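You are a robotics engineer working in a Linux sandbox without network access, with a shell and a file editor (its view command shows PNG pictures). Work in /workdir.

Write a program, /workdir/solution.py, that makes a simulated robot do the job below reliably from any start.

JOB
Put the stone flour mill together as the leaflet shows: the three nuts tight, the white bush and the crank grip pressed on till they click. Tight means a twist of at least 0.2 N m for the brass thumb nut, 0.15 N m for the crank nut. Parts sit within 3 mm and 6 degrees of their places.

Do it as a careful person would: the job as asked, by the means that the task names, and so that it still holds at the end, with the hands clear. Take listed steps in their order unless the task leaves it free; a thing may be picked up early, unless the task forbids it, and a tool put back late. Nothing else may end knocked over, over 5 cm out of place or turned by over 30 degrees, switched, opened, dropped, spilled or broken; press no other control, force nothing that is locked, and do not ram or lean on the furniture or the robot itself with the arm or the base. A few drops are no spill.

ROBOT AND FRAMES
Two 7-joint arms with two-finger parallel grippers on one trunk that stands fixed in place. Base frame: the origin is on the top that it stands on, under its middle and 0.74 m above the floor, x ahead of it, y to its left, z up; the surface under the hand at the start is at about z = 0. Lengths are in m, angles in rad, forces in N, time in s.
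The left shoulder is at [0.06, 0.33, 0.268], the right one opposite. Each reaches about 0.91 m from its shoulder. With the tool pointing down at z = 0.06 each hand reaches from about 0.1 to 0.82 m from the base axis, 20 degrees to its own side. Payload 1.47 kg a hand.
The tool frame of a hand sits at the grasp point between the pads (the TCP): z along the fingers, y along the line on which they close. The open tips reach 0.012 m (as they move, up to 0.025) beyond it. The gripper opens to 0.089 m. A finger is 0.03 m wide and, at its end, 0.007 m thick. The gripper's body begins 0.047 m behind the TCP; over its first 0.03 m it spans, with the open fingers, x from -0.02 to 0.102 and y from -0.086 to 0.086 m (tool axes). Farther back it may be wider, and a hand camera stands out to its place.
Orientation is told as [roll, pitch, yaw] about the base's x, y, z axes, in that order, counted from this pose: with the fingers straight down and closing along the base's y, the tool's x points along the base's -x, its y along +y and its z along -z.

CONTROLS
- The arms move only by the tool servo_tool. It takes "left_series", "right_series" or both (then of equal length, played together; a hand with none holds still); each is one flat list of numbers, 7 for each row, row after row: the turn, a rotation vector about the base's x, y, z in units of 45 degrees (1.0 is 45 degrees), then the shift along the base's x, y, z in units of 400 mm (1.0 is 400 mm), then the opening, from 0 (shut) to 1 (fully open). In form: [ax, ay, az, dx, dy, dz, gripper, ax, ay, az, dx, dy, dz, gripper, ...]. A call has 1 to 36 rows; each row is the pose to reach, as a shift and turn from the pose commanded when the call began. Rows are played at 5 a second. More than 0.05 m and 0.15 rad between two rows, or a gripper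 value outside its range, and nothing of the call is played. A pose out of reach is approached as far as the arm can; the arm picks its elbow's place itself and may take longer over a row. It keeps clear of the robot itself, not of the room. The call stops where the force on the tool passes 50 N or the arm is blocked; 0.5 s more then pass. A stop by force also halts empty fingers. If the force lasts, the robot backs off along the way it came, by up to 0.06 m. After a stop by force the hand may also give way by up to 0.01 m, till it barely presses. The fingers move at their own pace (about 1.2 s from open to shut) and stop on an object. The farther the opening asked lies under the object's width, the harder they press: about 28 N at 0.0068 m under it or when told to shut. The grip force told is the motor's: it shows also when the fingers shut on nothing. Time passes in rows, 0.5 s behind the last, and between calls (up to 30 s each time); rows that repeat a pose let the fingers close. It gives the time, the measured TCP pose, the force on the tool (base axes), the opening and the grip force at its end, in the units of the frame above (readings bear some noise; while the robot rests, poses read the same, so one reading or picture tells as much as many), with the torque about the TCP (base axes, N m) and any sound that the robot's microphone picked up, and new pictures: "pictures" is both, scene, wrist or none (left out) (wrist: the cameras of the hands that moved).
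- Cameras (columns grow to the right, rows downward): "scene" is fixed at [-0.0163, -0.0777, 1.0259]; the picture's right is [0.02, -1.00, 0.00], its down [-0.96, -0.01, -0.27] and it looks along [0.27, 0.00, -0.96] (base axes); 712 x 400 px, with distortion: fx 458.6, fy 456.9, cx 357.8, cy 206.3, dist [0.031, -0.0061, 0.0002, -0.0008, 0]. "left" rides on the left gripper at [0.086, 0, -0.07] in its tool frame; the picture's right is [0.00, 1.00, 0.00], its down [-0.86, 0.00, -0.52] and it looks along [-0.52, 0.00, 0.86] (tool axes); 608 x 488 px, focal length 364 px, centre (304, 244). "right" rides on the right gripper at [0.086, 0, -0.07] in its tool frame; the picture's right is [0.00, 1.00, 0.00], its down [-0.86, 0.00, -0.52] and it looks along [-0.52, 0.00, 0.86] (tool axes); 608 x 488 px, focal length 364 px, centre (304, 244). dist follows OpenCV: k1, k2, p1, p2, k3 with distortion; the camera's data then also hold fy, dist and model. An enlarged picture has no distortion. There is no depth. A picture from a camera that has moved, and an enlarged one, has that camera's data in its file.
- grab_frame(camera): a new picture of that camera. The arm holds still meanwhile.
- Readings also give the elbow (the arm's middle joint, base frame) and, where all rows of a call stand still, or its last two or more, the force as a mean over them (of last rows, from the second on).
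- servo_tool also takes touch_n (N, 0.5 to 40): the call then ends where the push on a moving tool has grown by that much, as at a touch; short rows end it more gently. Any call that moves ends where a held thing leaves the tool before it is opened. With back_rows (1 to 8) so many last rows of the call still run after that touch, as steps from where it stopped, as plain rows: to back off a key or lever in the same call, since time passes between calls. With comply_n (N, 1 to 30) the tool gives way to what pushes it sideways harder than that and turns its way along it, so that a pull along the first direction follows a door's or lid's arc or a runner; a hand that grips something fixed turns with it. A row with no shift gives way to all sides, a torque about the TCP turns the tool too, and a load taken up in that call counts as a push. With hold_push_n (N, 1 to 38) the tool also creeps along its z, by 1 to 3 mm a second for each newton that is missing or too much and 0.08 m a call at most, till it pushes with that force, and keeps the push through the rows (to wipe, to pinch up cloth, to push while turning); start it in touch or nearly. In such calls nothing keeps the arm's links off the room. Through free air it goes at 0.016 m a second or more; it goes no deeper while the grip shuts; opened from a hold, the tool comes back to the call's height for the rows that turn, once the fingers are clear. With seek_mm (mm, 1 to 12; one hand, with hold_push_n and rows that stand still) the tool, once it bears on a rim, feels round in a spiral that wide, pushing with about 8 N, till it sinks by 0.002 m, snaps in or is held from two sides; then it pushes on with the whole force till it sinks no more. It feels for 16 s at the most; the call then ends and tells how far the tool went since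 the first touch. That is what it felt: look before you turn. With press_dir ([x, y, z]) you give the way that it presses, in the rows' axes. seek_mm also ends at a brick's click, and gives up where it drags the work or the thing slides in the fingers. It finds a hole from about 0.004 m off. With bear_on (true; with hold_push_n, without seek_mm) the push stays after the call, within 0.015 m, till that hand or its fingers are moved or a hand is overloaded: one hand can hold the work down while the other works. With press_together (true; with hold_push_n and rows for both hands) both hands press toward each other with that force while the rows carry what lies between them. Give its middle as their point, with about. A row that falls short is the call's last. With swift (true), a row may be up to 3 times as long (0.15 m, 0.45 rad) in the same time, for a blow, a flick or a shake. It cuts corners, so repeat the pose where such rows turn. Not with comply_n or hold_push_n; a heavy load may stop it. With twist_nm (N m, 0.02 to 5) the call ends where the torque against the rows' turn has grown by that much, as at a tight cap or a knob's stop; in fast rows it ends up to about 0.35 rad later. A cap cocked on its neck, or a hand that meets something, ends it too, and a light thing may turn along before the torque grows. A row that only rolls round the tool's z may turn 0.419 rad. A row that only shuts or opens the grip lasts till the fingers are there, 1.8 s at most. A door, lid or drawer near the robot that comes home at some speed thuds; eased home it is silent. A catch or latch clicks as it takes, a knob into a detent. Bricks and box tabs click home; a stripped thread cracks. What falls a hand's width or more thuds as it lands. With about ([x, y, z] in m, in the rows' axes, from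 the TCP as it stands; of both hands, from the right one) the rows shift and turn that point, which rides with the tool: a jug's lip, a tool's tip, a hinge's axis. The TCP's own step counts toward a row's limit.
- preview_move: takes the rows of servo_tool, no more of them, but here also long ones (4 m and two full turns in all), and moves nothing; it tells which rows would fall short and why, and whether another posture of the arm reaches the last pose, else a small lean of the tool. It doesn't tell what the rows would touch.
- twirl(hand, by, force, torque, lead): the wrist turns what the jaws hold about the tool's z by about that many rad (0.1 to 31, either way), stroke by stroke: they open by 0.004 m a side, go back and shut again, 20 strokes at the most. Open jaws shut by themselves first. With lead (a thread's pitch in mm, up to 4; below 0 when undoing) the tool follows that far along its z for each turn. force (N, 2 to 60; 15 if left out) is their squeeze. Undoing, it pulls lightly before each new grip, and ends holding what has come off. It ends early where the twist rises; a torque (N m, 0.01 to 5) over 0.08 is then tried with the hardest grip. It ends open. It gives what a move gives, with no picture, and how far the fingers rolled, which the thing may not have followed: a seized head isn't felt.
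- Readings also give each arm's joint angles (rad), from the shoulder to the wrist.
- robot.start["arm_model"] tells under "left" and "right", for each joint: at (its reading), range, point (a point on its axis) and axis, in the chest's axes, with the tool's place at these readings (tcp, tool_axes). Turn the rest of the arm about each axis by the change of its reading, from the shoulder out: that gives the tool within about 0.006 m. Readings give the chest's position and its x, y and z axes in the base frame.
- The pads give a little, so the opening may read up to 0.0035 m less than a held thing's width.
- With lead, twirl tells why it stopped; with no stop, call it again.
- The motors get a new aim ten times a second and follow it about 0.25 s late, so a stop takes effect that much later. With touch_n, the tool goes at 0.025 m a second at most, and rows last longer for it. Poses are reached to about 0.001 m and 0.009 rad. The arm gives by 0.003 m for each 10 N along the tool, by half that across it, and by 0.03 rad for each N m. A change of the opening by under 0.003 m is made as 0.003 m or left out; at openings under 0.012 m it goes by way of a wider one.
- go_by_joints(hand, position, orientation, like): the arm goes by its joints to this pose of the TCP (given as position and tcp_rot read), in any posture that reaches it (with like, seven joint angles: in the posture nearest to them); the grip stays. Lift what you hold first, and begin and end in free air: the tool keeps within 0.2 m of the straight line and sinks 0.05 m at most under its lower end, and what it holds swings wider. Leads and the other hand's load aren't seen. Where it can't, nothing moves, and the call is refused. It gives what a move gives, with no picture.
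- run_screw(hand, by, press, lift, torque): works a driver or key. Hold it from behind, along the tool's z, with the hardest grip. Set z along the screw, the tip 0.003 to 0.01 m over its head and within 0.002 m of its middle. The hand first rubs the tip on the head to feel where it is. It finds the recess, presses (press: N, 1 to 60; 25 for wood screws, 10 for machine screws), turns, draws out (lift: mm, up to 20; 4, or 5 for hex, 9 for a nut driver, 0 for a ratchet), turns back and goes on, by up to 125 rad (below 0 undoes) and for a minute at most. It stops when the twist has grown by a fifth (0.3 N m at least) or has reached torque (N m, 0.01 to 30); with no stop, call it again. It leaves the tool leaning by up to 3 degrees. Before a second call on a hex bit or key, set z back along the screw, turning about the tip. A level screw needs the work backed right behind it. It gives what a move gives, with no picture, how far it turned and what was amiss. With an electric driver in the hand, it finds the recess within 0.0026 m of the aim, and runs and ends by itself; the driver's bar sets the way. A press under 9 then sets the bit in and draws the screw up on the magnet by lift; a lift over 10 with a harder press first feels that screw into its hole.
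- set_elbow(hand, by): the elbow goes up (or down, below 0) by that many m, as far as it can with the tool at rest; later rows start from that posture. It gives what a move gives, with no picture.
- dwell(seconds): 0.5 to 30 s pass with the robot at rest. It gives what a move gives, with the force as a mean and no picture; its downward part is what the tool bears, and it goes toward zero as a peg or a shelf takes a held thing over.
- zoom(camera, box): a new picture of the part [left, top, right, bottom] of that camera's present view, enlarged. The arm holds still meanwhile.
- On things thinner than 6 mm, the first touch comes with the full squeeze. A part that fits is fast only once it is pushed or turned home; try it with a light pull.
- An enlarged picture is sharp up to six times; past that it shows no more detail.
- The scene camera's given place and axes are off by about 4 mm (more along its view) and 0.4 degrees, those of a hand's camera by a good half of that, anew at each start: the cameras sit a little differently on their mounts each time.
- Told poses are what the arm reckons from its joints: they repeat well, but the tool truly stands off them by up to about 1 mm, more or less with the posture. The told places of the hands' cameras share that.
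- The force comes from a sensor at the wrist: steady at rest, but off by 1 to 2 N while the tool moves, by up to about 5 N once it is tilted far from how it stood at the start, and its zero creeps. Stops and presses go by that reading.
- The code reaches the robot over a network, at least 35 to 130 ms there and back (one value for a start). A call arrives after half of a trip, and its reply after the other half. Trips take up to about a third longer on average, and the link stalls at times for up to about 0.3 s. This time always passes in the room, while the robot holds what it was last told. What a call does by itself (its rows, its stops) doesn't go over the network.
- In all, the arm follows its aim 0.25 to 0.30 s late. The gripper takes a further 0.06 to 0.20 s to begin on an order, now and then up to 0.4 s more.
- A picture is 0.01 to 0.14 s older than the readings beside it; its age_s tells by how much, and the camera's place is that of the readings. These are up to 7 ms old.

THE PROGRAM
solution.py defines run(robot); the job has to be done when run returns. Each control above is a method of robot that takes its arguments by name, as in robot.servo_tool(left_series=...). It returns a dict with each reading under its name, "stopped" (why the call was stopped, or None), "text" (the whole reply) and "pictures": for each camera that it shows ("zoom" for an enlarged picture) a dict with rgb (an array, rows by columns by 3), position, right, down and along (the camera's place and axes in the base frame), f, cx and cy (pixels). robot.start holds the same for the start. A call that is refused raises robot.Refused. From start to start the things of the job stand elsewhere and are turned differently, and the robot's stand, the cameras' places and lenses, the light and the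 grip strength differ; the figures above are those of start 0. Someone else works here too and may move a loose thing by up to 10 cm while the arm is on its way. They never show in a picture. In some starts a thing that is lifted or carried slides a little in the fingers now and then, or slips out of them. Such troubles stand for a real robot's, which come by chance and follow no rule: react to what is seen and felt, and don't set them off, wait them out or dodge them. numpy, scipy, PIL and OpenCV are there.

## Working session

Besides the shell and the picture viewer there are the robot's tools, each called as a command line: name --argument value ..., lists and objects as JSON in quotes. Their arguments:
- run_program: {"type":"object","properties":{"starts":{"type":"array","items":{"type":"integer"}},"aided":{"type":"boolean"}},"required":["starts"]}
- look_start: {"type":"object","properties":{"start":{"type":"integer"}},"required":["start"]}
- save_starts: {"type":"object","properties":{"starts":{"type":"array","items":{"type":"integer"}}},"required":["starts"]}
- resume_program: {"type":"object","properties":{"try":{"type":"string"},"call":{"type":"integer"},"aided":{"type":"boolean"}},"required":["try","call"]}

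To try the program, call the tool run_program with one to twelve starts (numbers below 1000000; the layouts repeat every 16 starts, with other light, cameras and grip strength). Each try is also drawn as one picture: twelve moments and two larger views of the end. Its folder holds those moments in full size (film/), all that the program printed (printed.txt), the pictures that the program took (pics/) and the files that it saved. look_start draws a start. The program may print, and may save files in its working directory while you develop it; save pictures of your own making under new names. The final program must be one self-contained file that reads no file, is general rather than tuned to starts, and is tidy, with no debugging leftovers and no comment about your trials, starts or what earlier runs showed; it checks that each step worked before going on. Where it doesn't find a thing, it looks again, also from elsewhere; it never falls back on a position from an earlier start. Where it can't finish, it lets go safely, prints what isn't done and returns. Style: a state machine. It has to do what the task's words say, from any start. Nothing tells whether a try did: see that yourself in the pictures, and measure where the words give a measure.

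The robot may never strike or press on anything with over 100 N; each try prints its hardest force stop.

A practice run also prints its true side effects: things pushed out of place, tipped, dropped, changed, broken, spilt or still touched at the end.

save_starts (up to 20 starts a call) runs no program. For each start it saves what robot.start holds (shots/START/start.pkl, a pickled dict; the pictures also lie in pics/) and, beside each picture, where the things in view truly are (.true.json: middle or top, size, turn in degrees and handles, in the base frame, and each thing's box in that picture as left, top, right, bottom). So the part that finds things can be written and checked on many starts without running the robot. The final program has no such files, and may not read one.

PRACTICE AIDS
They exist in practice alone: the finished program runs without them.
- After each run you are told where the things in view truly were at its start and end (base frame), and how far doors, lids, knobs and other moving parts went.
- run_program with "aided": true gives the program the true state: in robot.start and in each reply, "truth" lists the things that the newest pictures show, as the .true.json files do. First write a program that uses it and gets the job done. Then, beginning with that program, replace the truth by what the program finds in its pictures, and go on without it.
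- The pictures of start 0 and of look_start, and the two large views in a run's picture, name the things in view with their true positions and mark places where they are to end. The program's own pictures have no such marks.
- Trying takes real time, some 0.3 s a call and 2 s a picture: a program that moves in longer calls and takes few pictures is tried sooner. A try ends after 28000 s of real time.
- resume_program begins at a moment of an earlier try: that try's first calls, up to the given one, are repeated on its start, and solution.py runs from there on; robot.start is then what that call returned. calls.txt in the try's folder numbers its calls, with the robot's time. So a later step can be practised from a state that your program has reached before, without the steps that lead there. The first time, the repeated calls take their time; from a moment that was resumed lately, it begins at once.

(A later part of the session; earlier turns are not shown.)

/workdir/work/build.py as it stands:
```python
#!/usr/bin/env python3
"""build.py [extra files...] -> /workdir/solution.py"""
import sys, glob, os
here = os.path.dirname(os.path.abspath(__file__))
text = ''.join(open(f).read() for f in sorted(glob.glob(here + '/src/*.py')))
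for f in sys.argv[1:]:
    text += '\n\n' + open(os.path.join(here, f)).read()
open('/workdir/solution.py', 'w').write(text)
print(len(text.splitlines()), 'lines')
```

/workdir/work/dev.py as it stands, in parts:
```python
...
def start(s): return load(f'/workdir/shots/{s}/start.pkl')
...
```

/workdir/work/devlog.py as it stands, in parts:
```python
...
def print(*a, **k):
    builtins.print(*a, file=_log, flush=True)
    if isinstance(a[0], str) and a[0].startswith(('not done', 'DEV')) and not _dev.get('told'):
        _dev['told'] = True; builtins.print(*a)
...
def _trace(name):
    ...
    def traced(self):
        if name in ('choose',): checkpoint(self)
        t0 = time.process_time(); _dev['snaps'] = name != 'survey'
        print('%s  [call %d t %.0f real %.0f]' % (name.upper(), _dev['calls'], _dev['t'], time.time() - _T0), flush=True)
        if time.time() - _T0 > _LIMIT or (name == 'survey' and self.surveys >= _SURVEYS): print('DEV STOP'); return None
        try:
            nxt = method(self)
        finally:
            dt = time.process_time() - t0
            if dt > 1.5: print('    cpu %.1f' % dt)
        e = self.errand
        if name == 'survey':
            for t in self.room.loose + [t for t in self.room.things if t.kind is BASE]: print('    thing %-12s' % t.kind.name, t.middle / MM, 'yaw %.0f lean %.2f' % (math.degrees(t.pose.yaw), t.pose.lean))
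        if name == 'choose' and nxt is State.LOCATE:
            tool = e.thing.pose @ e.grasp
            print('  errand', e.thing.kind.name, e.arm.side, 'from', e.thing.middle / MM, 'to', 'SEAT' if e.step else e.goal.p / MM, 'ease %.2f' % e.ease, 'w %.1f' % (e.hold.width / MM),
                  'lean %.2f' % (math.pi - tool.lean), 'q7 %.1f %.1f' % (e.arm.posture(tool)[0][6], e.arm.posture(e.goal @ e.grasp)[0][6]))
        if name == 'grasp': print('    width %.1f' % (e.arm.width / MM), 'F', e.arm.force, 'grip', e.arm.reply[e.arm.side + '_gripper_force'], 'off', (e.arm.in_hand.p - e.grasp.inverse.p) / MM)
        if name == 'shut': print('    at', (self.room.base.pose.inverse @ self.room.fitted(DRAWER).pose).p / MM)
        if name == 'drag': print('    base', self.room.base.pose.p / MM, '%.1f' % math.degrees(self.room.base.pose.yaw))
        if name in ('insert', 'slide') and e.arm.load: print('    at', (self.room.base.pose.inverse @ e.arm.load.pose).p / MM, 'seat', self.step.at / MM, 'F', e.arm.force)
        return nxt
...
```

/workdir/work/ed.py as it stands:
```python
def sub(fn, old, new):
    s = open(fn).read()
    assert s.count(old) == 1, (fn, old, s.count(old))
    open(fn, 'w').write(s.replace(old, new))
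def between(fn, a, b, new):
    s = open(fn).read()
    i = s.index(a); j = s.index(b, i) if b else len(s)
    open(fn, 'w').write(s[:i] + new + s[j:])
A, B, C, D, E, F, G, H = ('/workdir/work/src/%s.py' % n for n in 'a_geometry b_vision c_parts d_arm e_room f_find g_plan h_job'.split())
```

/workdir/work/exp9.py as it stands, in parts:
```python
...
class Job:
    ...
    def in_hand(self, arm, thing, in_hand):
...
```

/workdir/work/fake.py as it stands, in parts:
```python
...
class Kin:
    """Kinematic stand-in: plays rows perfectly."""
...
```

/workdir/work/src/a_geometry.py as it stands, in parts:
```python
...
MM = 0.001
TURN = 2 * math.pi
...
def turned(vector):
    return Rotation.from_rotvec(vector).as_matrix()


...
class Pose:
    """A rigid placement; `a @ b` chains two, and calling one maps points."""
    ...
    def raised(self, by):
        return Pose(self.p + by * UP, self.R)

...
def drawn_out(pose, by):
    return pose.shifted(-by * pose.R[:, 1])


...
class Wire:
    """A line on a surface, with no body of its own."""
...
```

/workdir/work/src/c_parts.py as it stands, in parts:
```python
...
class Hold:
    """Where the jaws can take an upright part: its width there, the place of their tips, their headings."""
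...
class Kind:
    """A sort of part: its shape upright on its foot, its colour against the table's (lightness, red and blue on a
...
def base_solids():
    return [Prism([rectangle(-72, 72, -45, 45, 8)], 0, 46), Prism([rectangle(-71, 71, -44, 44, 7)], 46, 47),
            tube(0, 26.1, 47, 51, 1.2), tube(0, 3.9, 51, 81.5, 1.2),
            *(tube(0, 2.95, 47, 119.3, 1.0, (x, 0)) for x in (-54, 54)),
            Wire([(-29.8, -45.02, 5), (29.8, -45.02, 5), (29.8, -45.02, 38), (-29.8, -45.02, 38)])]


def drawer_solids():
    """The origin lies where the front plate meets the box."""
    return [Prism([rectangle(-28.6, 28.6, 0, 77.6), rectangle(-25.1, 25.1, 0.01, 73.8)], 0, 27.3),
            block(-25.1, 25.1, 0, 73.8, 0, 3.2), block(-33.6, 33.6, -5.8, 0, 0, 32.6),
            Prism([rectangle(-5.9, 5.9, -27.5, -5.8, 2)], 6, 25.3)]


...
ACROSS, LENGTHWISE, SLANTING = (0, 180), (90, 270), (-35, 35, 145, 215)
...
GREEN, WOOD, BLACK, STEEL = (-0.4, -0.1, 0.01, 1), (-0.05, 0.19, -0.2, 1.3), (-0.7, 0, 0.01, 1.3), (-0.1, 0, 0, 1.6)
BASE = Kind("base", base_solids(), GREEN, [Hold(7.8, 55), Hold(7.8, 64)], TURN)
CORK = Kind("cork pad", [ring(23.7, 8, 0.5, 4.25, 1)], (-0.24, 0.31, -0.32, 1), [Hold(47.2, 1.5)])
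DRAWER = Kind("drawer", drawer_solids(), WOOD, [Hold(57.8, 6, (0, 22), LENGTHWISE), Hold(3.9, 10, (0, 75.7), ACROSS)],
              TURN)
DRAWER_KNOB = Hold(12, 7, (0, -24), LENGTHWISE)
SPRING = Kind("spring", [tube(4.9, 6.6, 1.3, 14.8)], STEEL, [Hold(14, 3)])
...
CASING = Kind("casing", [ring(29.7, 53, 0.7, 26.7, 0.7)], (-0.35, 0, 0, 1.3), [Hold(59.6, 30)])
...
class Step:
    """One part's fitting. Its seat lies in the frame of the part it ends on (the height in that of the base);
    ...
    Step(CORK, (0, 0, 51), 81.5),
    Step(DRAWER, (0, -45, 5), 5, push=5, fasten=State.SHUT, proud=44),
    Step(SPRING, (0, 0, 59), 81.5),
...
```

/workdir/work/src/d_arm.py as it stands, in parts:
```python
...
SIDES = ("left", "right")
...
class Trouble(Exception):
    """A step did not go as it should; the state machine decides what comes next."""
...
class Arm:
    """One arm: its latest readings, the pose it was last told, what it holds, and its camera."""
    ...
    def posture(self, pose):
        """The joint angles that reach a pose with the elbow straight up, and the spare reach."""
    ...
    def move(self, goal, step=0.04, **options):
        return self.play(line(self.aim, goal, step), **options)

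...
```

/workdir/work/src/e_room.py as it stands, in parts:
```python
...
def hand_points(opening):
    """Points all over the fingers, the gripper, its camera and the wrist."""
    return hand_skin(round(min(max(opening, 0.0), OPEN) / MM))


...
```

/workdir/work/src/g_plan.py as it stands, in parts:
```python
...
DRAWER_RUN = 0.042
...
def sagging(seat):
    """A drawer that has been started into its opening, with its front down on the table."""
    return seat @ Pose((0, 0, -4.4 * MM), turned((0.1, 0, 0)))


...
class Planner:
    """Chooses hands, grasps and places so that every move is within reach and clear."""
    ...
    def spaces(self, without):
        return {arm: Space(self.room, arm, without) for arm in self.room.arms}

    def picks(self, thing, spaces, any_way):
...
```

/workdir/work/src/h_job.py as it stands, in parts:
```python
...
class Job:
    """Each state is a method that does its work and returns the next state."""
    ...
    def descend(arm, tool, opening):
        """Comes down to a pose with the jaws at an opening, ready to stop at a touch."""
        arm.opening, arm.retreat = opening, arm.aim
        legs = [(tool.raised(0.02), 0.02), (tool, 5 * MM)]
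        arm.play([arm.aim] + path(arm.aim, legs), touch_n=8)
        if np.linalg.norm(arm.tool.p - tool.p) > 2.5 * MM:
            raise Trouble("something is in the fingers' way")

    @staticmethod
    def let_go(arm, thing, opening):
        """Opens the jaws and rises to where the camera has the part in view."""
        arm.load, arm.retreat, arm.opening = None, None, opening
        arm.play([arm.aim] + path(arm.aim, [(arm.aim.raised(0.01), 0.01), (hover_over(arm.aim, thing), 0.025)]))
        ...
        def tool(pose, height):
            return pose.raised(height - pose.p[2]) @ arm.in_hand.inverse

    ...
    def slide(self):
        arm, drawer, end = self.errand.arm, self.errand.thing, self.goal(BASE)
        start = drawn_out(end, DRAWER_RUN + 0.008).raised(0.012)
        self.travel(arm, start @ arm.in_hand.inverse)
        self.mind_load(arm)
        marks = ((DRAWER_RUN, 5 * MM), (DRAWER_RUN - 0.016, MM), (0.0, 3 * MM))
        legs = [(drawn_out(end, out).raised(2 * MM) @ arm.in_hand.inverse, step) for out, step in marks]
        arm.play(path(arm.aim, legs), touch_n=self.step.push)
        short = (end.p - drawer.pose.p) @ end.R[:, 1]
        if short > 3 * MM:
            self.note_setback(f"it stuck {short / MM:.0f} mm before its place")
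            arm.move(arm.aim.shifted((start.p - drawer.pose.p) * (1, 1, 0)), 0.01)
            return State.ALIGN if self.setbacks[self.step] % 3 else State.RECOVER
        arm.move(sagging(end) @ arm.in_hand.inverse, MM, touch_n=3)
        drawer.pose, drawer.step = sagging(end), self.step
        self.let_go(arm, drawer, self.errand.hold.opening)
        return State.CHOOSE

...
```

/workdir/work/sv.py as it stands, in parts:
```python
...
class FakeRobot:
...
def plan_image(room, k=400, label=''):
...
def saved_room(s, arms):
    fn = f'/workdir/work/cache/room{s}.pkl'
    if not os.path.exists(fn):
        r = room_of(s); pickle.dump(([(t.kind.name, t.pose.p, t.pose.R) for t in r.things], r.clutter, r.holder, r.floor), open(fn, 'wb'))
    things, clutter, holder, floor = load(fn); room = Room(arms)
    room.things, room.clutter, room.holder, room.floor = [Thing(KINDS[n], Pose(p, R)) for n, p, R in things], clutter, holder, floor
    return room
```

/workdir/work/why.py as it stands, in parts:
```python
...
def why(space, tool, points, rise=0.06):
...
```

```bash
cd /workdir/work; cat why.py dry.py fake.py | cut -c1-220
```

```text
from fake import *
def why(space, tool, points, rise=0.06):
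    arm = space.arm; out = {}
    for tag, t in (('', tool), ('^', tool.raised(rise))):
        j, reach = arm.posture(t); w = t((0, 0, -WRIST))
        out['q5' + tag] = (2.75 - abs(j[4])) / 0.6; out['q7' + tag] = (2.75 - abs(j[6])) / 0.6; out['q6' + tag] = (j[5] - 0.05 - 0.3 * min(abs(j[4]), 1)) / 0.15; out['q4' + tag] = (3.15 - j[3]) / 0.1; out['reach' + tag] 
        for a in space.room.arms: out['wrist' + a.side[0] + tag] = (apart(w, a.shoulder) - 0.185) / 0.04
    links = arm.frames(arm.posture(tool)[0])[1]
    out['table'] = (tool(points[points[:, 2] < -0.03])[:, 2].min() - 3 * MM) / 0.012
    for tag, pts, cols, r in (('hand', tool(points), space.for_hand, 0), ('links', links, space.for_links, LINK_RADIUS)):
        beside, above = gaps(pts, cols)
        gap = np.hypot(np.maximum(beside, 0), np.maximum(above, 0)) + np.minimum(np.maximum(beside, above), 0) - r
        i, k = np.unravel_index(gap.argmin(), gap.shape)
        out['%s(pt %s col %s top %.2f)' % (tag, (tool.inverse(pts[i]) / MM).round() if tag == 'hand' else pts[i].round(2), cols[k][:2].round(2), cols[k][7])] = (gap.min() - 3 * MM) / 0.012
    return ' '.join('%s=%.2f' % kv for kv in sorted(out.items(), key=lambda kv: kv[1])[:2])
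from why import *
import sys, traceback
class Dry(Job):
    def sight(self, arm, thing, search, turns=()): return True
    def sight_twice(self, arm, thing): pass
    def mind_load(self, arm): pass
    def measure(self, thing, guess, view, search): return Fit(guess, 1.0, 100)
    @staticmethod
    def measure_load(arm, view, guess, search=0.0): return Fit(guess, 1.0, 100)
    @staticmethod
    def run_down(arm, nut): arm.wind_to(0.0)
    def survey(self):
        if self.surveys: print('   RESURVEY'); self.setbacks[self.step] += 99; return State.LEAVE
        self.surveys = 1
        self.room.clutter, clutter = UNKNOWN_TABLE, self.room.clutter
        for arm in self.arms: self.photograph(arm)
        self.room.clutter = clutter
        return State.CHOOSE
    def choose(self):
        t0 = time.process_time(); r = super().choose(); e = self.errand; dt = time.process_time() - t0
        if r is State.SURVEY and VERBOSE:
            for thing in [t for t in self.room.loose if t.kind is self.step.kind]:
                sp = self.planner.spaces((thing,)); print('   thing at', thing.middle, 'axis', thing.pose.R[:, 2], 'base', self.room.base.pose.p)
                for p in self.planner.picks(thing, sp, True)[:8]:
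                    t = thing.pose @ p.grasp
                    print('     ', p.arm.side, 'lean %.2f ease %.2f' % (math.pi - t.lean, p.ease), why(sp[p.arm], t, hand_points(p.hold.opening)))
        if r is State.LOCATE:
            tool = e.thing.pose @ e.grasp
            if not e.step or e.ease < 0.5 or dt > 5:
                print('  ', self.step.kind.name + ':', e.thing.kind.name, e.arm.side, 'from', e.thing.middle[:2].round(2), 'to', 'SEAT' if e.step else (e.goal.p[:2].round(2), round(math.degrees(e.goal.yaw))), 'ease %.2f'
            if e.ease < 0.5 and VERBOSE:
                sp = Space(self.room, e.arm, (e.thing,))
                print('        pick ', why(sp, tool, hand_points(e.hold.opening)))
                print('        place', why(sp, e.goal.raised(0.01 if e.step else 0) @ e.grasp, hand_points(e.hold.opening)))
            self.trips += 1
        return r
    def insert(self):
        e = self.errand; e.arm.move(self.goal(self.step.onto) @ e.arm.in_hand.inverse); return State.CHECK
    def travel(self, arm, goal):
        try: super().travel(arm, goal)
        except Trouble:
            print('   NO ROUTE', arm.side, arm.aim.p, '->', goal.p, 'load', arm.load and arm.load.kind.name, 'comfort %.2f' % Space(self.room, arm).comfort(goal), sys._getframe(1).f_code.co_name); raise
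Arm.shots = lambda self, p: print('   shots', len(p)) if len(p) < 8 else None
Arm.close_view = lambda self, *a: None
Arm.twirl = lambda self, *a: True
Arm.lean = lambda self, *a: True
def _shut_on(self, width): self.set_opening(width); self.clicks += 1
Arm.shut_on = _shut_on
VERBOSE = len(sys.argv) > 2
_print = print
def print(*a, **k):
    if not (isinstance(a[0], str) and any(w in a[0] for w in (': in place', ': tight', ': shut', 'clicked home', 'not done'))): _print(*a, **k)
Job.note_setback.__globals__['print'] = print
for s in map(int, sys.argv[1].split(',')):
    rb = Kin(s); job = Dry(rb); job.trips = 0; job.room = saved_room(s, job.arms); job.planner = Planner(job.room); t0 = time.time()
    print('layout', s)
    try: job.run()
    except Exception: traceback.print_exc(file=sys.stdout)
    print('   => finished', job.finished, 'trips', job.trips, 'sim %.0f calls %d cpu %.0f' % (rb.t, rb.calls, time.time() - t0), flush=True)
from sv import *
class Kin:
    """Kinematic stand-in: plays rows perfectly."""
    class Refused(Exception): pass
    def __init__(self, s):
        self.start = start(s); self.state = dict(self.start); self.t = 0.0; self.calls = 0
        self.arms = {side: Arm(self, side) for side in SIDES}; self.widths = None; self.log = []
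    def put(self, side, pose, width=None, joints=None):
        a = self.arms[side]; j, reach = a.posture(pose)
        if joints is not None: j = np.array(joints)
        elif abs(self.state[side + '_joint angles'][2]) > 0.01:
            j0 = np.array(self.state[side + '_joint angles'])
            def miss(q): t = a.frames(q)[0]; return np.r_[t.p - pose.p, turn_of(t.R @ pose.R.T), 0.003 * (q - j0)]
            j = least_squares(miss, j0).x
        if joints is None and np.abs(j - self.state[side + '_joint angles'])[6] > 6: print('      ?? wind jump')
        if reach < 0 or abs(j[6]) > 3.0: print('      ?? limit', side, pose.p, j, reach)
        self.state[side + '_position'] = pose.p; self.state[side + '_tcp_rot'] = Rotation.from_matrix(pose.R @ DOWN).as_euler('xyz')
        self.state[side + '_joint angles'] = j
        if width is not None: self.state[side + '_gripper_width'] = width
    def reply(self, **more):
        self.calls += 1
        return {**self.state, 't': self.t, 'stopped': None, **more}
    def servo_tool(self, left_series=None, right_series=None, **o):
        side = 'left' if left_series else 'right'; rows = np.reshape(left_series or right_series, (-1, 7))
        pose = tool_of(self.state, side); last = rows[-1]
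        prev = np.zeros(7)
        for r in rows:
            assert np.linalg.norm(r[3:6] - prev[3:6]) * 0.4 <= 0.0501, 'long row'
            prev = r
        self.t += 0.2 * len(rows) + 0.7; assert len(rows) <= 36
        self.put(side, Pose(pose.p + 0.4 * last[3:6], turned(last[:3] * math.pi / 4) @ pose.R), max(last[6] * OPEN, self.widths or 0))
        return self.reply()
    def go_by_joints(self, hand, position, orientation, like):
        self.t += 1 + 1.0 * np.abs(np.array(like) - self.state[hand + '_joint angles']).max()
        self.put(hand, Pose(position, Rotation.from_euler('xyz', orientation).as_matrix() @ DOWN), joints=like)
        return self.reply()
    def grab_frame(self, camera): return self.reply(pictures=self.start['pictures'])
    def dwell(self, seconds): return self.reply()
```

```bash
cd /workdir/work; grep '^    thing' ../runs/031_start55/log.txt | head -21; python3 - <<'E'
from sv import *
rb = FakeRobot(7); arms=[Arm(rb,s) for s in SIDES]
room = saved_room(7, arms)
a = plan_image(room, 600, '7')
b = cv2.imread('/workdir/shots/7/pics/000_scene.png')
b = cv2.resize(b,(a.shape[1], int(b.shape[0]*a.shape[1]/b.shape[1])))
cv2.imwrite('m.png', np.vstack([a,b]))
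print(rb.start['arm_model']['right']['range'])
E
```

```text
    thing cork pad     [120.74  -5.66   4.  ] yaw -0 lean 0.00
    thing drawer       [  79.54 -140.7    16.3 ] yaw -177 lean 0.00
    thing spring       [338.48 211.39   6.75] yaw -0 lean 0.00
    thing bed stone    [201.37 277.74   8.  ] yaw -0 lean 0.00
    thing runner stone [344.46 139.21  10.  ] yaw 0 lean 0.00
    thing pillar       [ 388.28 -271.42   26.5 ] yaw -0 lean 0.00
    thing pillar       [ 475.79 -136.37   26.5 ] yaw 0 lean 0.00
    thing casing       [227.11 -47.21  26.5 ] yaw 0 lean 0.00
    thing bridge       [421.32 273.29   3.75] yaw 93 lean 0.00
    thing brass nut    [ 348.31 -270.47    8.5 ] yaw 0 lean 0.00
    thing brass nut    [ 200.62 -311.3     8.5 ] yaw -0 lean 0.00
    thing hopper       [ 444.57 -397.83   28.  ] yaw -0 lean 0.00
    thing shaft        [448.81 -65.44  62.85] yaw 9 lean 0.00
    thing lid          [ 293.32 -433.01    6.95] yaw -0 lean 0.00
    thing bush         [ 394.34 -325.63    7.95] yaw 0 lean 0.00
    thing crank        [495.25  28.61  12.65] yaw -78 lean 0.00
    thing washer       [557.54  67.99   2.4 ] yaw 0 lean 0.00
    thing crank nut    [334.91 351.35   8.6 ] yaw 0 lean 0.00
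    thing crank grip   [230.99 128.25  11.84] yaw 159 lean 1.52
    thing base         [351.09 -71.92  59.65] yaw -97 lean 0.00
    thing drawer       [  79.54 -140.7    16.3 ] yaw -177 lean 0.00
[[-3.05433, 3.05433], [-2.02458, 2.05949], [-3.05433, 3.05433], [-0.05236, 3.15905], [-3.05433, 3.05433], [-1.65806, 3.10669], [-3.05433, 3.05433]]
```

View /workdir/work/m.png

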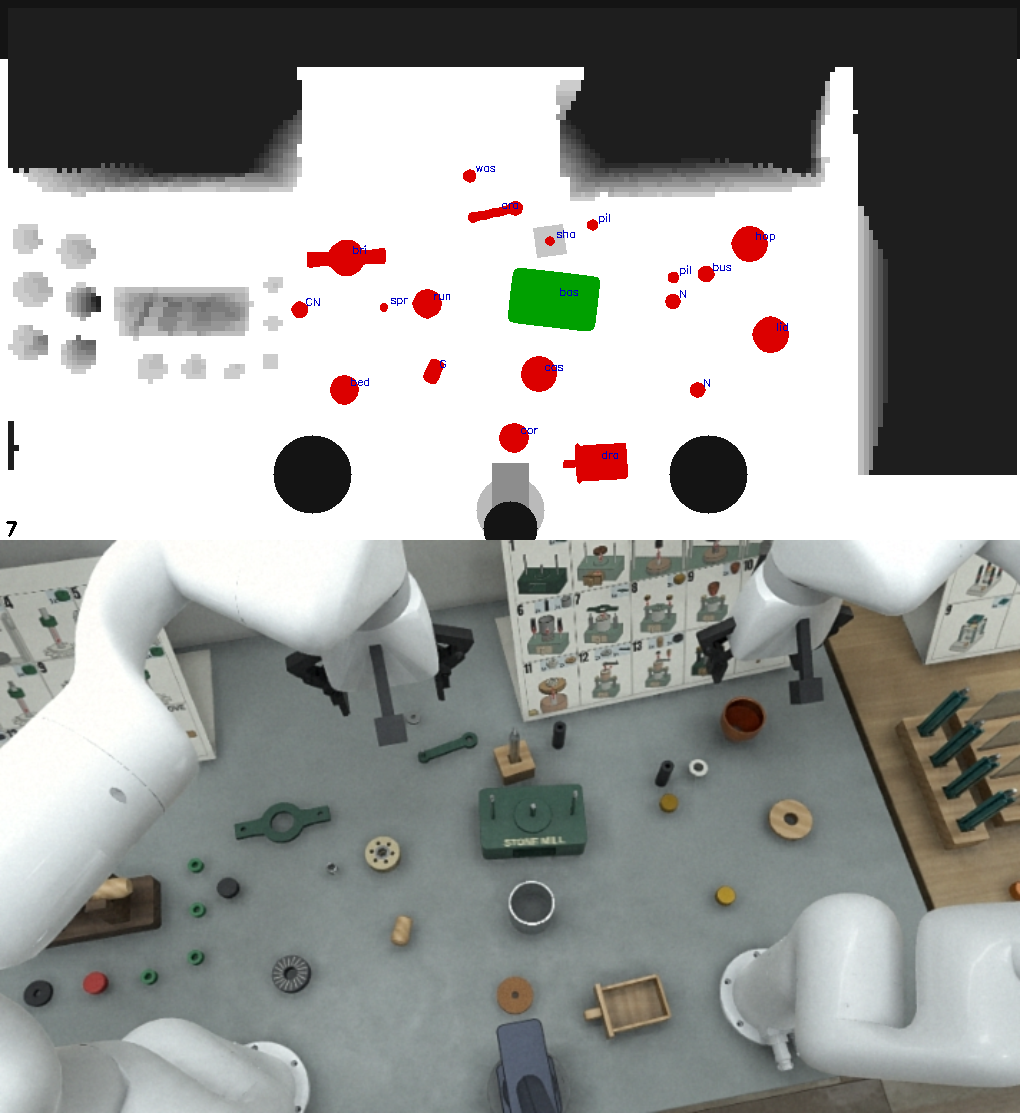

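```bash
cd /workdir/work; cat > t24.py <<'E'
from why import *
rb = Kin(7); job = Job(rb); room = job.room = saved_room(7, job.arms); pl = Planner(room)
thing = next(t for t in room.things if t.kind is DRAWER)
room.things = [t for t in room.things if t.kind not in (CORK, CASING)]
sp = pl.spaces((thing,))
for p in pl.picks(thing, sp, True):
    t = thing.pose @ p.grasp
    print(p.arm.side, 'w %.0f' % (p.hold.width/MM), 'x', t.R[:,0].round(1), 'z', t.R[:,2].round(1), 'ease %.2f' % p.ease, why(sp[p.arm], t, hand_points(p.hold.opening)), p.arm.posture(t)[0].round(2))
E
python3 t24.py | cut -c1-210
```

```text
left w 58 x [ 0.1 -1.   0. ] z [-0. -0. -1.] ease 0.18 links(pt [ 0.07 -0.01  0.32] col [-0.03  0.  ] top 1.00)=0.17 wristr=0.20 [1.53 0.34 0.   2.26 0.   0.55 0.01]
left w 58 x [ 0.1 -1.   0.2] z [ 0.  -0.2 -1. ] ease 0.29 links(pt [0.07 0.02 0.31] col [-0.03  0.  ] top 1.00)=0.23 q6=1.23 [ 1.53  0.29  0.    2.42 -0.01  0.24  0.02]
left w 4 x [-0.9 -0.1  0.4] z [-0.4 -0.  -0.9] ease 0.10 wristr=0.05 wristr^=0.05 [ 1.4   0.5   0.    1.98  0.57  0.8  -2.11]
left w 4 x [ 0.9  0.1 -0.4] z [-0.4 -0.  -0.9] ease 0.09 wristr=0.04 wristr^=0.04 [1.4  0.5  0.   1.98 0.57 0.8  1.03]
left w 58 x [-0.1  0.9 -0.4] z [ 0.  -0.4 -0.9] ease -0.21 hand(pt [ 103.  -17. -100.] col [-0.02  0.  ] top 0.12)=-2.14 q7^=-0.21 [ 1.52  0.44  0.    2.05 -0.01  0.26 -0.04]
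left w 58 x [-0.1  1.  -0. ] z [-0. -0. -1.] ease -0.63 q7=-0.63 q7^=-0.63 [ 1.53  0.34  0.    2.26  0.    0.55 -3.13]
right w 58 x [ 0.1 -1.   0.2] z [ 0.  -0.2 -1. ] ease -0.48 q7=-0.48 q7^=-0.46 [ 1.49 -0.38  0.    3.07 -0.05  0.65  3.04]
right w 58 x [-0.1  1.  -0. ] z [-0. -0. -1.] ease -0.71 q4=-0.71 q4^=-0.11 [ 1.47 -0.54  0.    3.22  0.    0.46 -0.16]
right w 58 x [ 0.1 -1.   0. ] z [-0. -0. -1.] ease -0.71 q4=-0.71 q7^=-0.39 [ 1.47 -0.54  0.    3.22  0.    0.46  2.98]
left w 58 x [-0.1  1.  -0.2] z [ 0.  -0.2 -1. ] ease -0.62 hand(pt [ 103.   -6. -100.] col [-0.02  0.  ] top 0.12)=-0.82 q7^=-0.62 [ 1.53  0.29  0.    2.41 -0.01  0.24 -3.12]
right w 58 x [ 0.1 -0.9  0.4] z [ 0.  -0.4 -0.9] ease -0.54 q7=-0.54 q7^=-0.52 [ 1.51 -0.16  0.    2.88 -0.06  0.83  3.08]
left w 58 x [ 0.1 -0.9  0.4] z [ 0.  -0.4 -0.9] ease -0.59 q7=-0.59 q6^=-0.10 [ 1.52  0.44  0.    2.05 -0.01  0.26  3.1 ]
right w 58 x [-0.1  1.  -0.2] z [ 0.  -0.2 -1. ] ease -0.82 hand(pt [ 103.   -6. -100.] col [-0.02  0.  ] top 0.12)=-0.82 q4=0.84 [ 1.49 -0.37  0.    3.07 -0.05  0.65 -0.1 ]
left w 58 x [ 0.1 -1.  -0.2] z [-0.   0.2 -1. ] ease -0.86 wristr=-0.86 wristr^=-0.86 [1.53 0.43 0.   2.07 0.   0.84 0.01]
left w 58 x [-0.1  1.   0.2] z [-0.   0.2 -1. ] ease -0.87 wristr=-0.87 wristr^=-0.87 [ 1.53  0.42  0.    2.07  0.    0.85 -3.13]
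left w 4 x [-1.  -0.1  0.2] z [-0.2 -0.  -1. ] ease -0.72 wristr=-0.72 wristr^=-0.72 [ 1.48  0.46  0.    2.02  0.32  0.69 -1.86]
left w 4 x [ 1.   0.1 -0.2] z [-0.2 -0.  -1. ] ease -0.73 wristr=-0.73 wristr^=-0.73 [1.48 0.47 0.   2.02 0.32 0.69 1.28]
right w 4 x [-0.9 -0.1  0.4] z [-0.4 -0.  -0.9] ease -0.67 q4=-0.67 q4^=0.04 [ 0.99 -0.65  0.    3.22  0.42  0.87 -2.53]
right w 4 x [ 0.9  0.1 -0.4] z [-0.4 -0.  -0.9] ease -0.68 q4=-0.68 q4^=0.02 [ 0.99 -0.65  0.    3.22  0.42  0.87  0.61]
left w 4 x [ 1.   0.1 -0. ] z [-0. -0. -1.] ease -1.11 wristr=-1.11 wristr^=-1.11 [1.53 0.46 0.   2.04 0.   0.65 1.58]
left w 4 x [-1.  -0.1  0. ] z [-0. -0. -1.] ease -1.11 wristr=-1.11 wristr^=-1.11 [ 1.53  0.46  0.    2.04  0.    0.65 -1.56]
left w 4 x [0.9 0.1 0.4] z [ 0.4  0.  -0.9] ease -0.82 links(pt [ 0.03 -0.02  0.37] col [-0.03  0.  ] top 1.00)=-3.37 wristr=-0.82 [ 1.66  0.5   0.    1.97 -0.56  0.82  2.13]
left w 4 x [-0.9 -0.1 -0.4] z [ 0.4  0.  -0.9] ease -0.82 links(pt [ 0.03 -0.02  0.37] col [-0.03  0.  ] top 1.00)=-3.34 wristr=-0.82 [ 1.66  0.5   0.    1.97 -0.56  0.82 -1.01]
left w 4 x [1.  0.1 0.2] z [ 0.2  0.  -1. ] ease -1.18 links(pt [ 0.06 -0.01  0.37] col [-0.03  0.  ] top 1.00)=-1.22 wristr=-1.18 [ 1.58  0.47  0.    2.02 -0.31  0.7   1.88]
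left w 4 x [-1.  -0.1 -0.2] z [ 0.2  0.  -1. ] ease -1.18 links(pt [ 0.06 -0.01  0.37] col [-0.03  0.  ] top 1.00)=-1.21 wristr=-1.18 [ 1.58  0.47  0.    2.02 -0.31  0.7  -1.26]
right w 58 x [-0.1  1.   0.2] z [-0.   0.2 -1. ] ease -1.71 q4^=-1.71 q4=-1.57 [ 1.84 -0.58  0.    3.31 -0.19  0.22 -0.72]
right w 58 x [ 0.1 -1.  -0.2] z [-0.   0.2 -1. ] ease -1.72 q4^=-1.72 q4=-1.39 [ 1.87 -0.54  0.    3.29 -0.24  0.2   2.35]
right w 4 x [-1.  -0.1  0.2] z [-0.2 -0.  -1. ] ease -1.96 q4=-1.96 q4^=-0.88 [ 1.23 -1.    0.    3.35  0.24  0.89 -2.19]
right w 4 x [ 1.   0.1 -0.2] z [-0.2 -0.  -1. ] ease -1.97 q4=-1.97 q4^=-0.90 [ 1.23 -0.99  0.    3.35  0.24  0.88  0.95]
left w 58 x [ 0.1 -0.9 -0.4] z [-0.   0.4 -0.9] ease -2.11 hand(pt [  46.   15. -300.] col [ 0.06 -0.33] top 0.34)=-2.75 wristr=-2.11 [1.53 0.58 0.   1.82 0.   1.15 0.01]
right w 58 x [ 0.1 -0.9 -0.4] z [-0.   0.4 -0.9] ease -2.11 hand(pt [  46.   15. -300.] col [ 0.06 -0.33] top 0.34)=-2.75 wristr=-2.11 [ 1.89 -0.41  0.    3.16 -1.51  0.1   1.04]
left w 58 x [-0.1  0.9  0.4] z [-0.   0.4 -0.9] ease -2.12 hand(pt [ -46.  -15. -300.] col [ 0.06 -0.33] top 0.34)=-2.78 wristr=-2.12 [ 1.53  0.57  0.    1.82  0.    1.15 -3.13]
right w 58 x [-0.1  0.9  0.4] z [-0.   0.4 -0.9] ease -2.12 hand(pt [ -46.  -15. -300.] col [ 0.06 -0.33] top 0.34)=-2.78 wristr=-2.12 [ 1.88 -0.41  0.    3.15 -1.42  0.1  -2.12]
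right w 58 x [-0.1  0.9 -0.4] z [ 0.  -0.4 -0.9] ease -2.14 hand(pt [ 103.  -17. -100.] col [-0.02  0.  ] top 0.12)=-2.14 wristr=2.56 [ 1.51 -0.16  0.    2.88 -0.06  0.83 -0.07]
right w 4 x [0.9 0.1 0.4] z [ 0.4  0.  -0.9] ease -2.05 q4=-2.05 q4^=-1.10 [ 1.93 -0.97  0.    3.35 -0.48  0.94  2.23]
right w 4 x [-0.9 -0.1 -0.4] z [ 0.4  0.  -0.9] ease -2.06 q4=-2.06 q4^=-1.13 [ 1.92 -0.96  0.    3.36 -0.48  0.93 -0.92]
right w 4 x [ 1.   0.1 -0. ] z [-0. -0. -1.] ease -2.77 q4=-2.77 q4^=-1.42 [ 1.41 -1.27  0.    3.43  0.    0.99  1.35]
right w 4 x [-1.  -0.1  0. ] z [-0. -0. -1.] ease -2.77 q4=-2.77 q4^=-1.42 [ 1.41 -1.27  0.    3.43  0.    0.99 -1.79]
right w 4 x [1.  0.1 0.2] z [ 0.2  0.  -1. ] ease -2.79 q4=-2.79 q4^=-1.48 [ 1.54 -1.3   0.    3.43 -0.24  1.01  1.83]
right w 4 x [-1.  -0.1 -0.2] z [ 0.2  0.  -1. ] ease -2.80 q4=-2.80 q4^=-1.51 [ 1.54 -1.29  0.    3.43 -0.24  1.   -1.31]
```

```bash
cd /workdir/work; python3 - <<'E'
from ed import *
sub('/workdir/work/devlog.py', "if name == 'grasp': print(", "if name == 'grasp' and e.arm.load: print(")
sub(C, "Wire([(-29.8, -45.02, 5), (29.8, -45.02, 5), (29.8, -45.02, 38), (-29.8, -45.02, 38)])]",
       "Wire([(-29.8, -45.02, 7.7), (29.8, -45.02, 7.7), (29.8, -45.02, 39), (-29.8, -45.02, 39)])]")
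sub(C, "[Hold(7.8, 55), Hold(7.8, 64)]", "[Hold(7.8, 65)]")
sub(C, """DRAWER = Kind("drawer", drawer_solids(), WOOD, [Hold(57.8, 6, (0, 22), LENGTHWISE), Hold(3.9, 10, (0, 75.7), ACROSS)],
              TURN)""", """DRAWER = Kind("drawer", drawer_solids(), WOOD,
              [Hold(57.8, 6, (0, 22), LENGTHWISE), Hold(3.9, 10, (0, 75.7), ACROSS),
               *(Hold(3.7, 10, (x, 26), LENGTHWISE) for x in (-26.9, 26.9))], TURN)""")
sub(C, "Step(DRAWER, (0, -45, 5), 5, push=5,", "Step(DRAWER, (0, -45, 9.2), 9.2, push=9,")
sub(G, '''    """A drawer that has been started into its opening, with its front down on the table."""
    return seat @ Pose((0, 0, -4.4 * MM), turned((0.1, 0, 0)))''', '''    """A drawer that has been started into its opening and hangs there."""
    return seat @ Pose((0, 0, -2.6 * MM), turned((0.06, 0, 0)))''')
sub(H, "legs = [(drawn_out(end, out).raised(2 * MM) @", "legs = [(drawn_out(end, out).raised(0.6 * MM) @")
sub(H, "        arm.move(sagging(end) @ arm.in_hand.inverse, MM, touch_n=3)\n", "")
sub(H, """    @staticmethod
    def descend(arm, tool, opening):""", """    def descend(self, arm, tool, opening):""")
sub(H, """        if np.linalg.norm(arm.tool.p - tool.p) > 2.5 * MM:
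            raise Trouble("something is in the fingers' way")

    @staticmethod
    def let_go""", """        if np.linalg.norm(arm.tool.p - tool.p) > 2.5 * MM:
            if self.setbacks[self.step]:
                self.room.denied.append((arm, tool))
            raise Trouble("something is in the fingers' way")

    @staticmethod
    def let_go""")
sub(H, "start = drawn_out(end, DRAWER_RUN + 0.008).raised(0.012)", "start = drawn_out(end, DRAWER_RUN + 0.008).raised(0.008)")
E
python3 t24.py | cut -c1-210 | head -5; (python3 dry.py 7,3,5 > d1.txt &  python3 dry.py 11,6,8 > d2.txt; wait); cat d1.txt d2.txt | cut -c1-170
```

```text
left w 4 x [ 0.1 -1.   0.2] z [ 0.  -0.2 -1. ] ease 1.12 wristr=1.33 wristr^=1.33 [ 1.47  0.28  0.    2.4   0.03  0.26 -0.07]
left w 58 x [ 0.1 -1.   0. ] z [-0. -0. -1.] ease 0.18 links(pt [ 0.07 -0.01  0.32] col [-0.03  0.  ] top 1.00)=0.17 wristr=0.20 [1.53 0.34 0.   2.26 0.   0.55 0.01]
left w 58 x [ 0.1 -1.   0.2] z [ 0.  -0.2 -1. ] ease 0.29 links(pt [0.07 0.02 0.31] col [-0.03  0.  ] top 1.00)=0.23 q6=1.23 [ 1.53  0.29  0.    2.42 -0.01  0.24  0.02]
left w 4 x [ 0.1 -1.   0. ] z [-0. -0. -1.] ease 0.34 wristr=0.26 wristr^=0.26 [ 1.47  0.33  0.    2.24  0.    0.57 -0.04]
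right w 4 x [-0.1  1.  -0.2] z [ 0.  -0.2 -1. ] ease 0.24 hand(pt [ 103.  -17. -100.] col [-0.02  0.  ] top 0.12)=0.19 q4=0.93 [ 1.36 -0.4   0.    3.06 -0.08  0.68 -0.19]
layout 7
   cork pad: cork pad right from [ 0.12 -0.01] to (array([0.12, 0.09]), -30) ease 0.86 w 47 lean 0.40 cpu 1
   drawer: casing left from [ 0.23 -0.05] to (array([ 0.25, -0.22]), 0) ease 1.03 w 60 lean 0.00 cpu 0
   drawer: drawer left from [ 0.08 -0.14] to SEAT ease 0.18 w 58 lean 0.00 cpu 0
   NO ROUTE left [ 0.248 -0.216  0.108] -> [ 0.08  -0.138  0.088] load None comfort -1.00 locate
drawer: could not look at a part from close by: the left hand did not get there
   drawer: drawer left from [ 0.08 -0.14] to (array([0.15, 0.12]), 90) ease 0.98 w 4 lean 0.20 cpu 0
   bed stone: bed stone right from [0.2  0.28] to (array([0.23, 0.22]), 0) ease 1.18 w 48 lean 0.40 cpu 0
   pillar: pillar right from [ 0.48 -0.14] to SEAT ease 0.36 w 18 lean 0.00 cpu 0
   brass nut: brass nut left from [ 0.2  -0.31] to (array([ 0.25, -0.23]), 0) ease 1.17 w 25 lean 0.40 cpu 0
   crank grip: crank grip left from [0.23 0.13] to (array([0.27, 0.11]), -174) ease 1.18 w 25 lean 0.00 cpu 0
   crank grip: crank grip right from [0.25 0.1 ] to (array([0.38, 0.07]), -30) ease 0.52 w 25 lean 0.60 cpu 0
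   => finished True trips 27 sim 607 calls 375 cpu 16
layout 3
   cork pad: base right from [ 0.35 -0.08] to (array([ 0.32, -0.05]), 114) ease 1.24 w 8 lean 0.00 cpu 1
   cork pad: base right from [ 0.31 -0.05] to (array([ 0.3 , -0.03]), 114) ease 1.24 w 8 lean 0.00 cpu 0
   cork pad: cork pad right from [0.16 0.27] to (array([0.25, 0.22]), 0) ease 0.65 w 47 lean 0.40 cpu 0
   drawer: casing right from [0.42 0.08] to (array([0.34, 0.17]), 30) ease 1.24 w 60 lean 0.00 cpu 0
   lid: lid right from [ 0.19 -0.4 ] to (array([ 0.23, -0.25]), 60) ease 1.17 w 59 lean 0.40 cpu 0
   lid: lid left from [ 0.23 -0.25] to SEAT ease 0.26 w 59 lean 0.00 cpu 0
   bush: bush right from [ 0.27 -0.4 ] to SEAT ease 0.42 w 27 lean 0.00 cpu 0
   crank nut: crank nut right from [0.26 0.09] to (array([0.28, 0.12]), -30) ease 1.09 w 27 lean 0.40 cpu 1
   crank grip: crank grip left from [0.36 0.26] to (array([0.33, 0.19]), 41) ease 1.21 w 25 lean 0.00 cpu 0
   crank grip: crank grip left from [0.34 0.2 ] to (array([0.52, 0.04]), -120) ease 0.62 w 25 lean 0.60 cpu 1
   => finished True trips 27 sim 588 calls 368 cpu 12
layout 5
   drawer: drawer right from [ 0.29 -0.11] to SEAT ease 0.43 w 58 lean 0.00 cpu 0
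   spring: spring right from [0.07 0.22] to (array([0.23, 0.23]), 30) ease 0.30 w 14 lean 0.40 cpu 0
   spring: spring right from [0.23 0.23] to SEAT ease 0.45 w 14 lean 0.00 cpu 0
   runner stone: runner stone right from [0.2  0.33] to (array([0.25, 0.26]), 0) ease 1.11 w 48 lean 0.40 cpu 1
   runner stone: runner stone right from [0.25 0.26] to SEAT ease 0.49 w 48 lean 0.00 cpu 0
   pillar: pillar right from [0.11 0.01] to (array([ 0.17, -0.04]), 0) ease 0.21 w 18 lean 0.20 cpu 1
   brass nut: brass nut right from [ 0.19 -0.22] to (array([ 0.2 , -0.15]), 30) ease 1.11 w 25 lean 0.40 cpu 0
   lid: lid left from [ 0.12 -0.22] to (array([ 0.17, -0.09]), -60) ease 1.07 w 59 lean 0.40 cpu 0
   crank grip: crank grip left from [0.34 0.21] to (array([0.34, 0.18]), 91) ease 1.19 w 25 lean 0.00 cpu 0
   crank grip: crank grip left from [0.34 0.2 ] to (array([0.49, 0.04]), -120) ease 0.50 w 25 lean 0.60 cpu 1
   => finished True trips 26 sim 612 calls 369 cpu 12
layout 11
   cork pad: drawer right from [ 0.24 -0.1 ] to (array([0.33, 0.07]), -90) ease 1.20 w 58 lean 0.00 cpu 1
   cork pad: base right from [ 0.08 -0.16] to (array([ 0.13, -0.14]), -153) ease 1.17 w 8 lean 0.40 cpu 0
   cork pad: base right from [ 0.14 -0.14] to (array([ 0.18, -0.12]), -153) ease 1.18 w 8 lean 0.20 cpu 0
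   cork pad: base right from [ 0.19 -0.12] to (array([ 0.23, -0.1 ]), -153) ease 1.18 w 8 lean 0.00 cpu 0
   drawer: brass nut right from [ 0.18 -0.01] to (array([ 0.36, -0.02]), -30) ease 1.19 w 25 lean 0.00 cpu 0
   runner stone: runner stone left from [0.17 0.26] to (array([0.18, 0.17]), -60) ease 0.47 w 48 lean 0.40 cpu 0
   pillar: pillar right from [ 0.22 -0.29] to (array([ 0.25, -0.3 ]), 0) ease 1.19 w 18 lean 0.40 cpu 0
   pillar: pillar left from [ 0.25 -0.3 ] to SEAT ease 0.28 w 18 lean 0.00 cpu 0
   crank grip: crank grip left from [0.25 0.32] to (array([0.46, 0.15]), -120) ease 0.30 w 25 lean 0.60 cpu 1
   => finished True trips 27 sim 596 calls 367 cpu 12
layout 6
   cork pad: base right from [ 0.58 -0.13] to (array([ 0.57, -0.1 ]), 9) ease 1.24 w 8 lean 0.00 cpu 1
   bridge: bridge right from [ 0.2  -0.22] to (array([ 0.23, -0.22]), 60) ease 1.18 w 59 lean 0.40 cpu 0
   brass nut: brass nut right from [ 0.16 -0.43] to (array([ 0.36, -0.26]), 0) ease 1.12 w 25 lean 0.40 cpu 0
   lid: lid right from [ 0.07 -0.53] to (array([ 0.38, -0.26]), 90) ease 1.12 w 59 lean 0.20 cpu 0
   crank: crank right from [ 0.48 -0.43] to (array([ 0.41, -0.34]), -30) ease 0.23 w 24 lean 0.40 cpu 1
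   washer: washer right from [0.51 0.13] to SEAT ease 0.28 w 21 lean 0.00 cpu 0
   crank nut: crank nut left from [ 0.44 -0.12] to (array([ 0.42, -0.12]), 0) ease 1.11 w 27 lean 0.20 cpu 1
   crank grip: crank grip left from [ 0.27 -0.02] to (array([ 0.41, -0.06]), 30) ease 0.54 w 25 lean 0.60 cpu 0
   => finished True trips 26 sim 598 calls 366 cpu 13
layout 8
   drawer: runner stone left from [0.26 0.17] to (array([0.34, 0.31]), 30) ease 1.11 w 48 lean 0.00 cpu 0
   drawer: spring left from [0.2  0.22] to (array([0.2, 0.3]), 30) ease 0.79 w 14 lean 0.40 cpu 0
   drawer: drawer left from [ 0.14 -0.16] to SEAT ease 0.20 w 58 lean 0.00 cpu 0
   spring: spring right from [0.2 0.3] to (array([0.22, 0.22]), 120) ease 1.10 w 14 lean 0.40 cpu 0
   spring: spring right from [0.22 0.22] to SEAT ease 0.33 w 14 lean 0.00 cpu 0
   bed stone: bed stone right from [0.14 0.24] to (array([0.18, 0.15]), 0) ease 1.02 w 48 lean 0.40 cpu 0
   casing: casing left from [0.17 0.46] to (array([0.34, 0.31]), 0) ease 1.19 w 60 lean 0.40 cpu 1
   hopper: hopper left from [ 0.12 -0.  ] to SEAT ease 0.21 w 60 lean 0.00 cpu 0
   crank grip: crank grip right from [0.27 0.31] to (array([0.26, 0.29]), 91) ease 0.78 w 25 lean 0.20 cpu 0
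   crank grip: crank grip left from [0.26 0.31] to (array([0.47, 0.06]), 60) ease 0.45 w 25 lean 0.60 cpu 1
   => finished True trips 26 sim 580 calls 363 cpu 11
```

```bash
cd /workdir/work; python3 build.py devlog.py
```

```text
2487 lines
```

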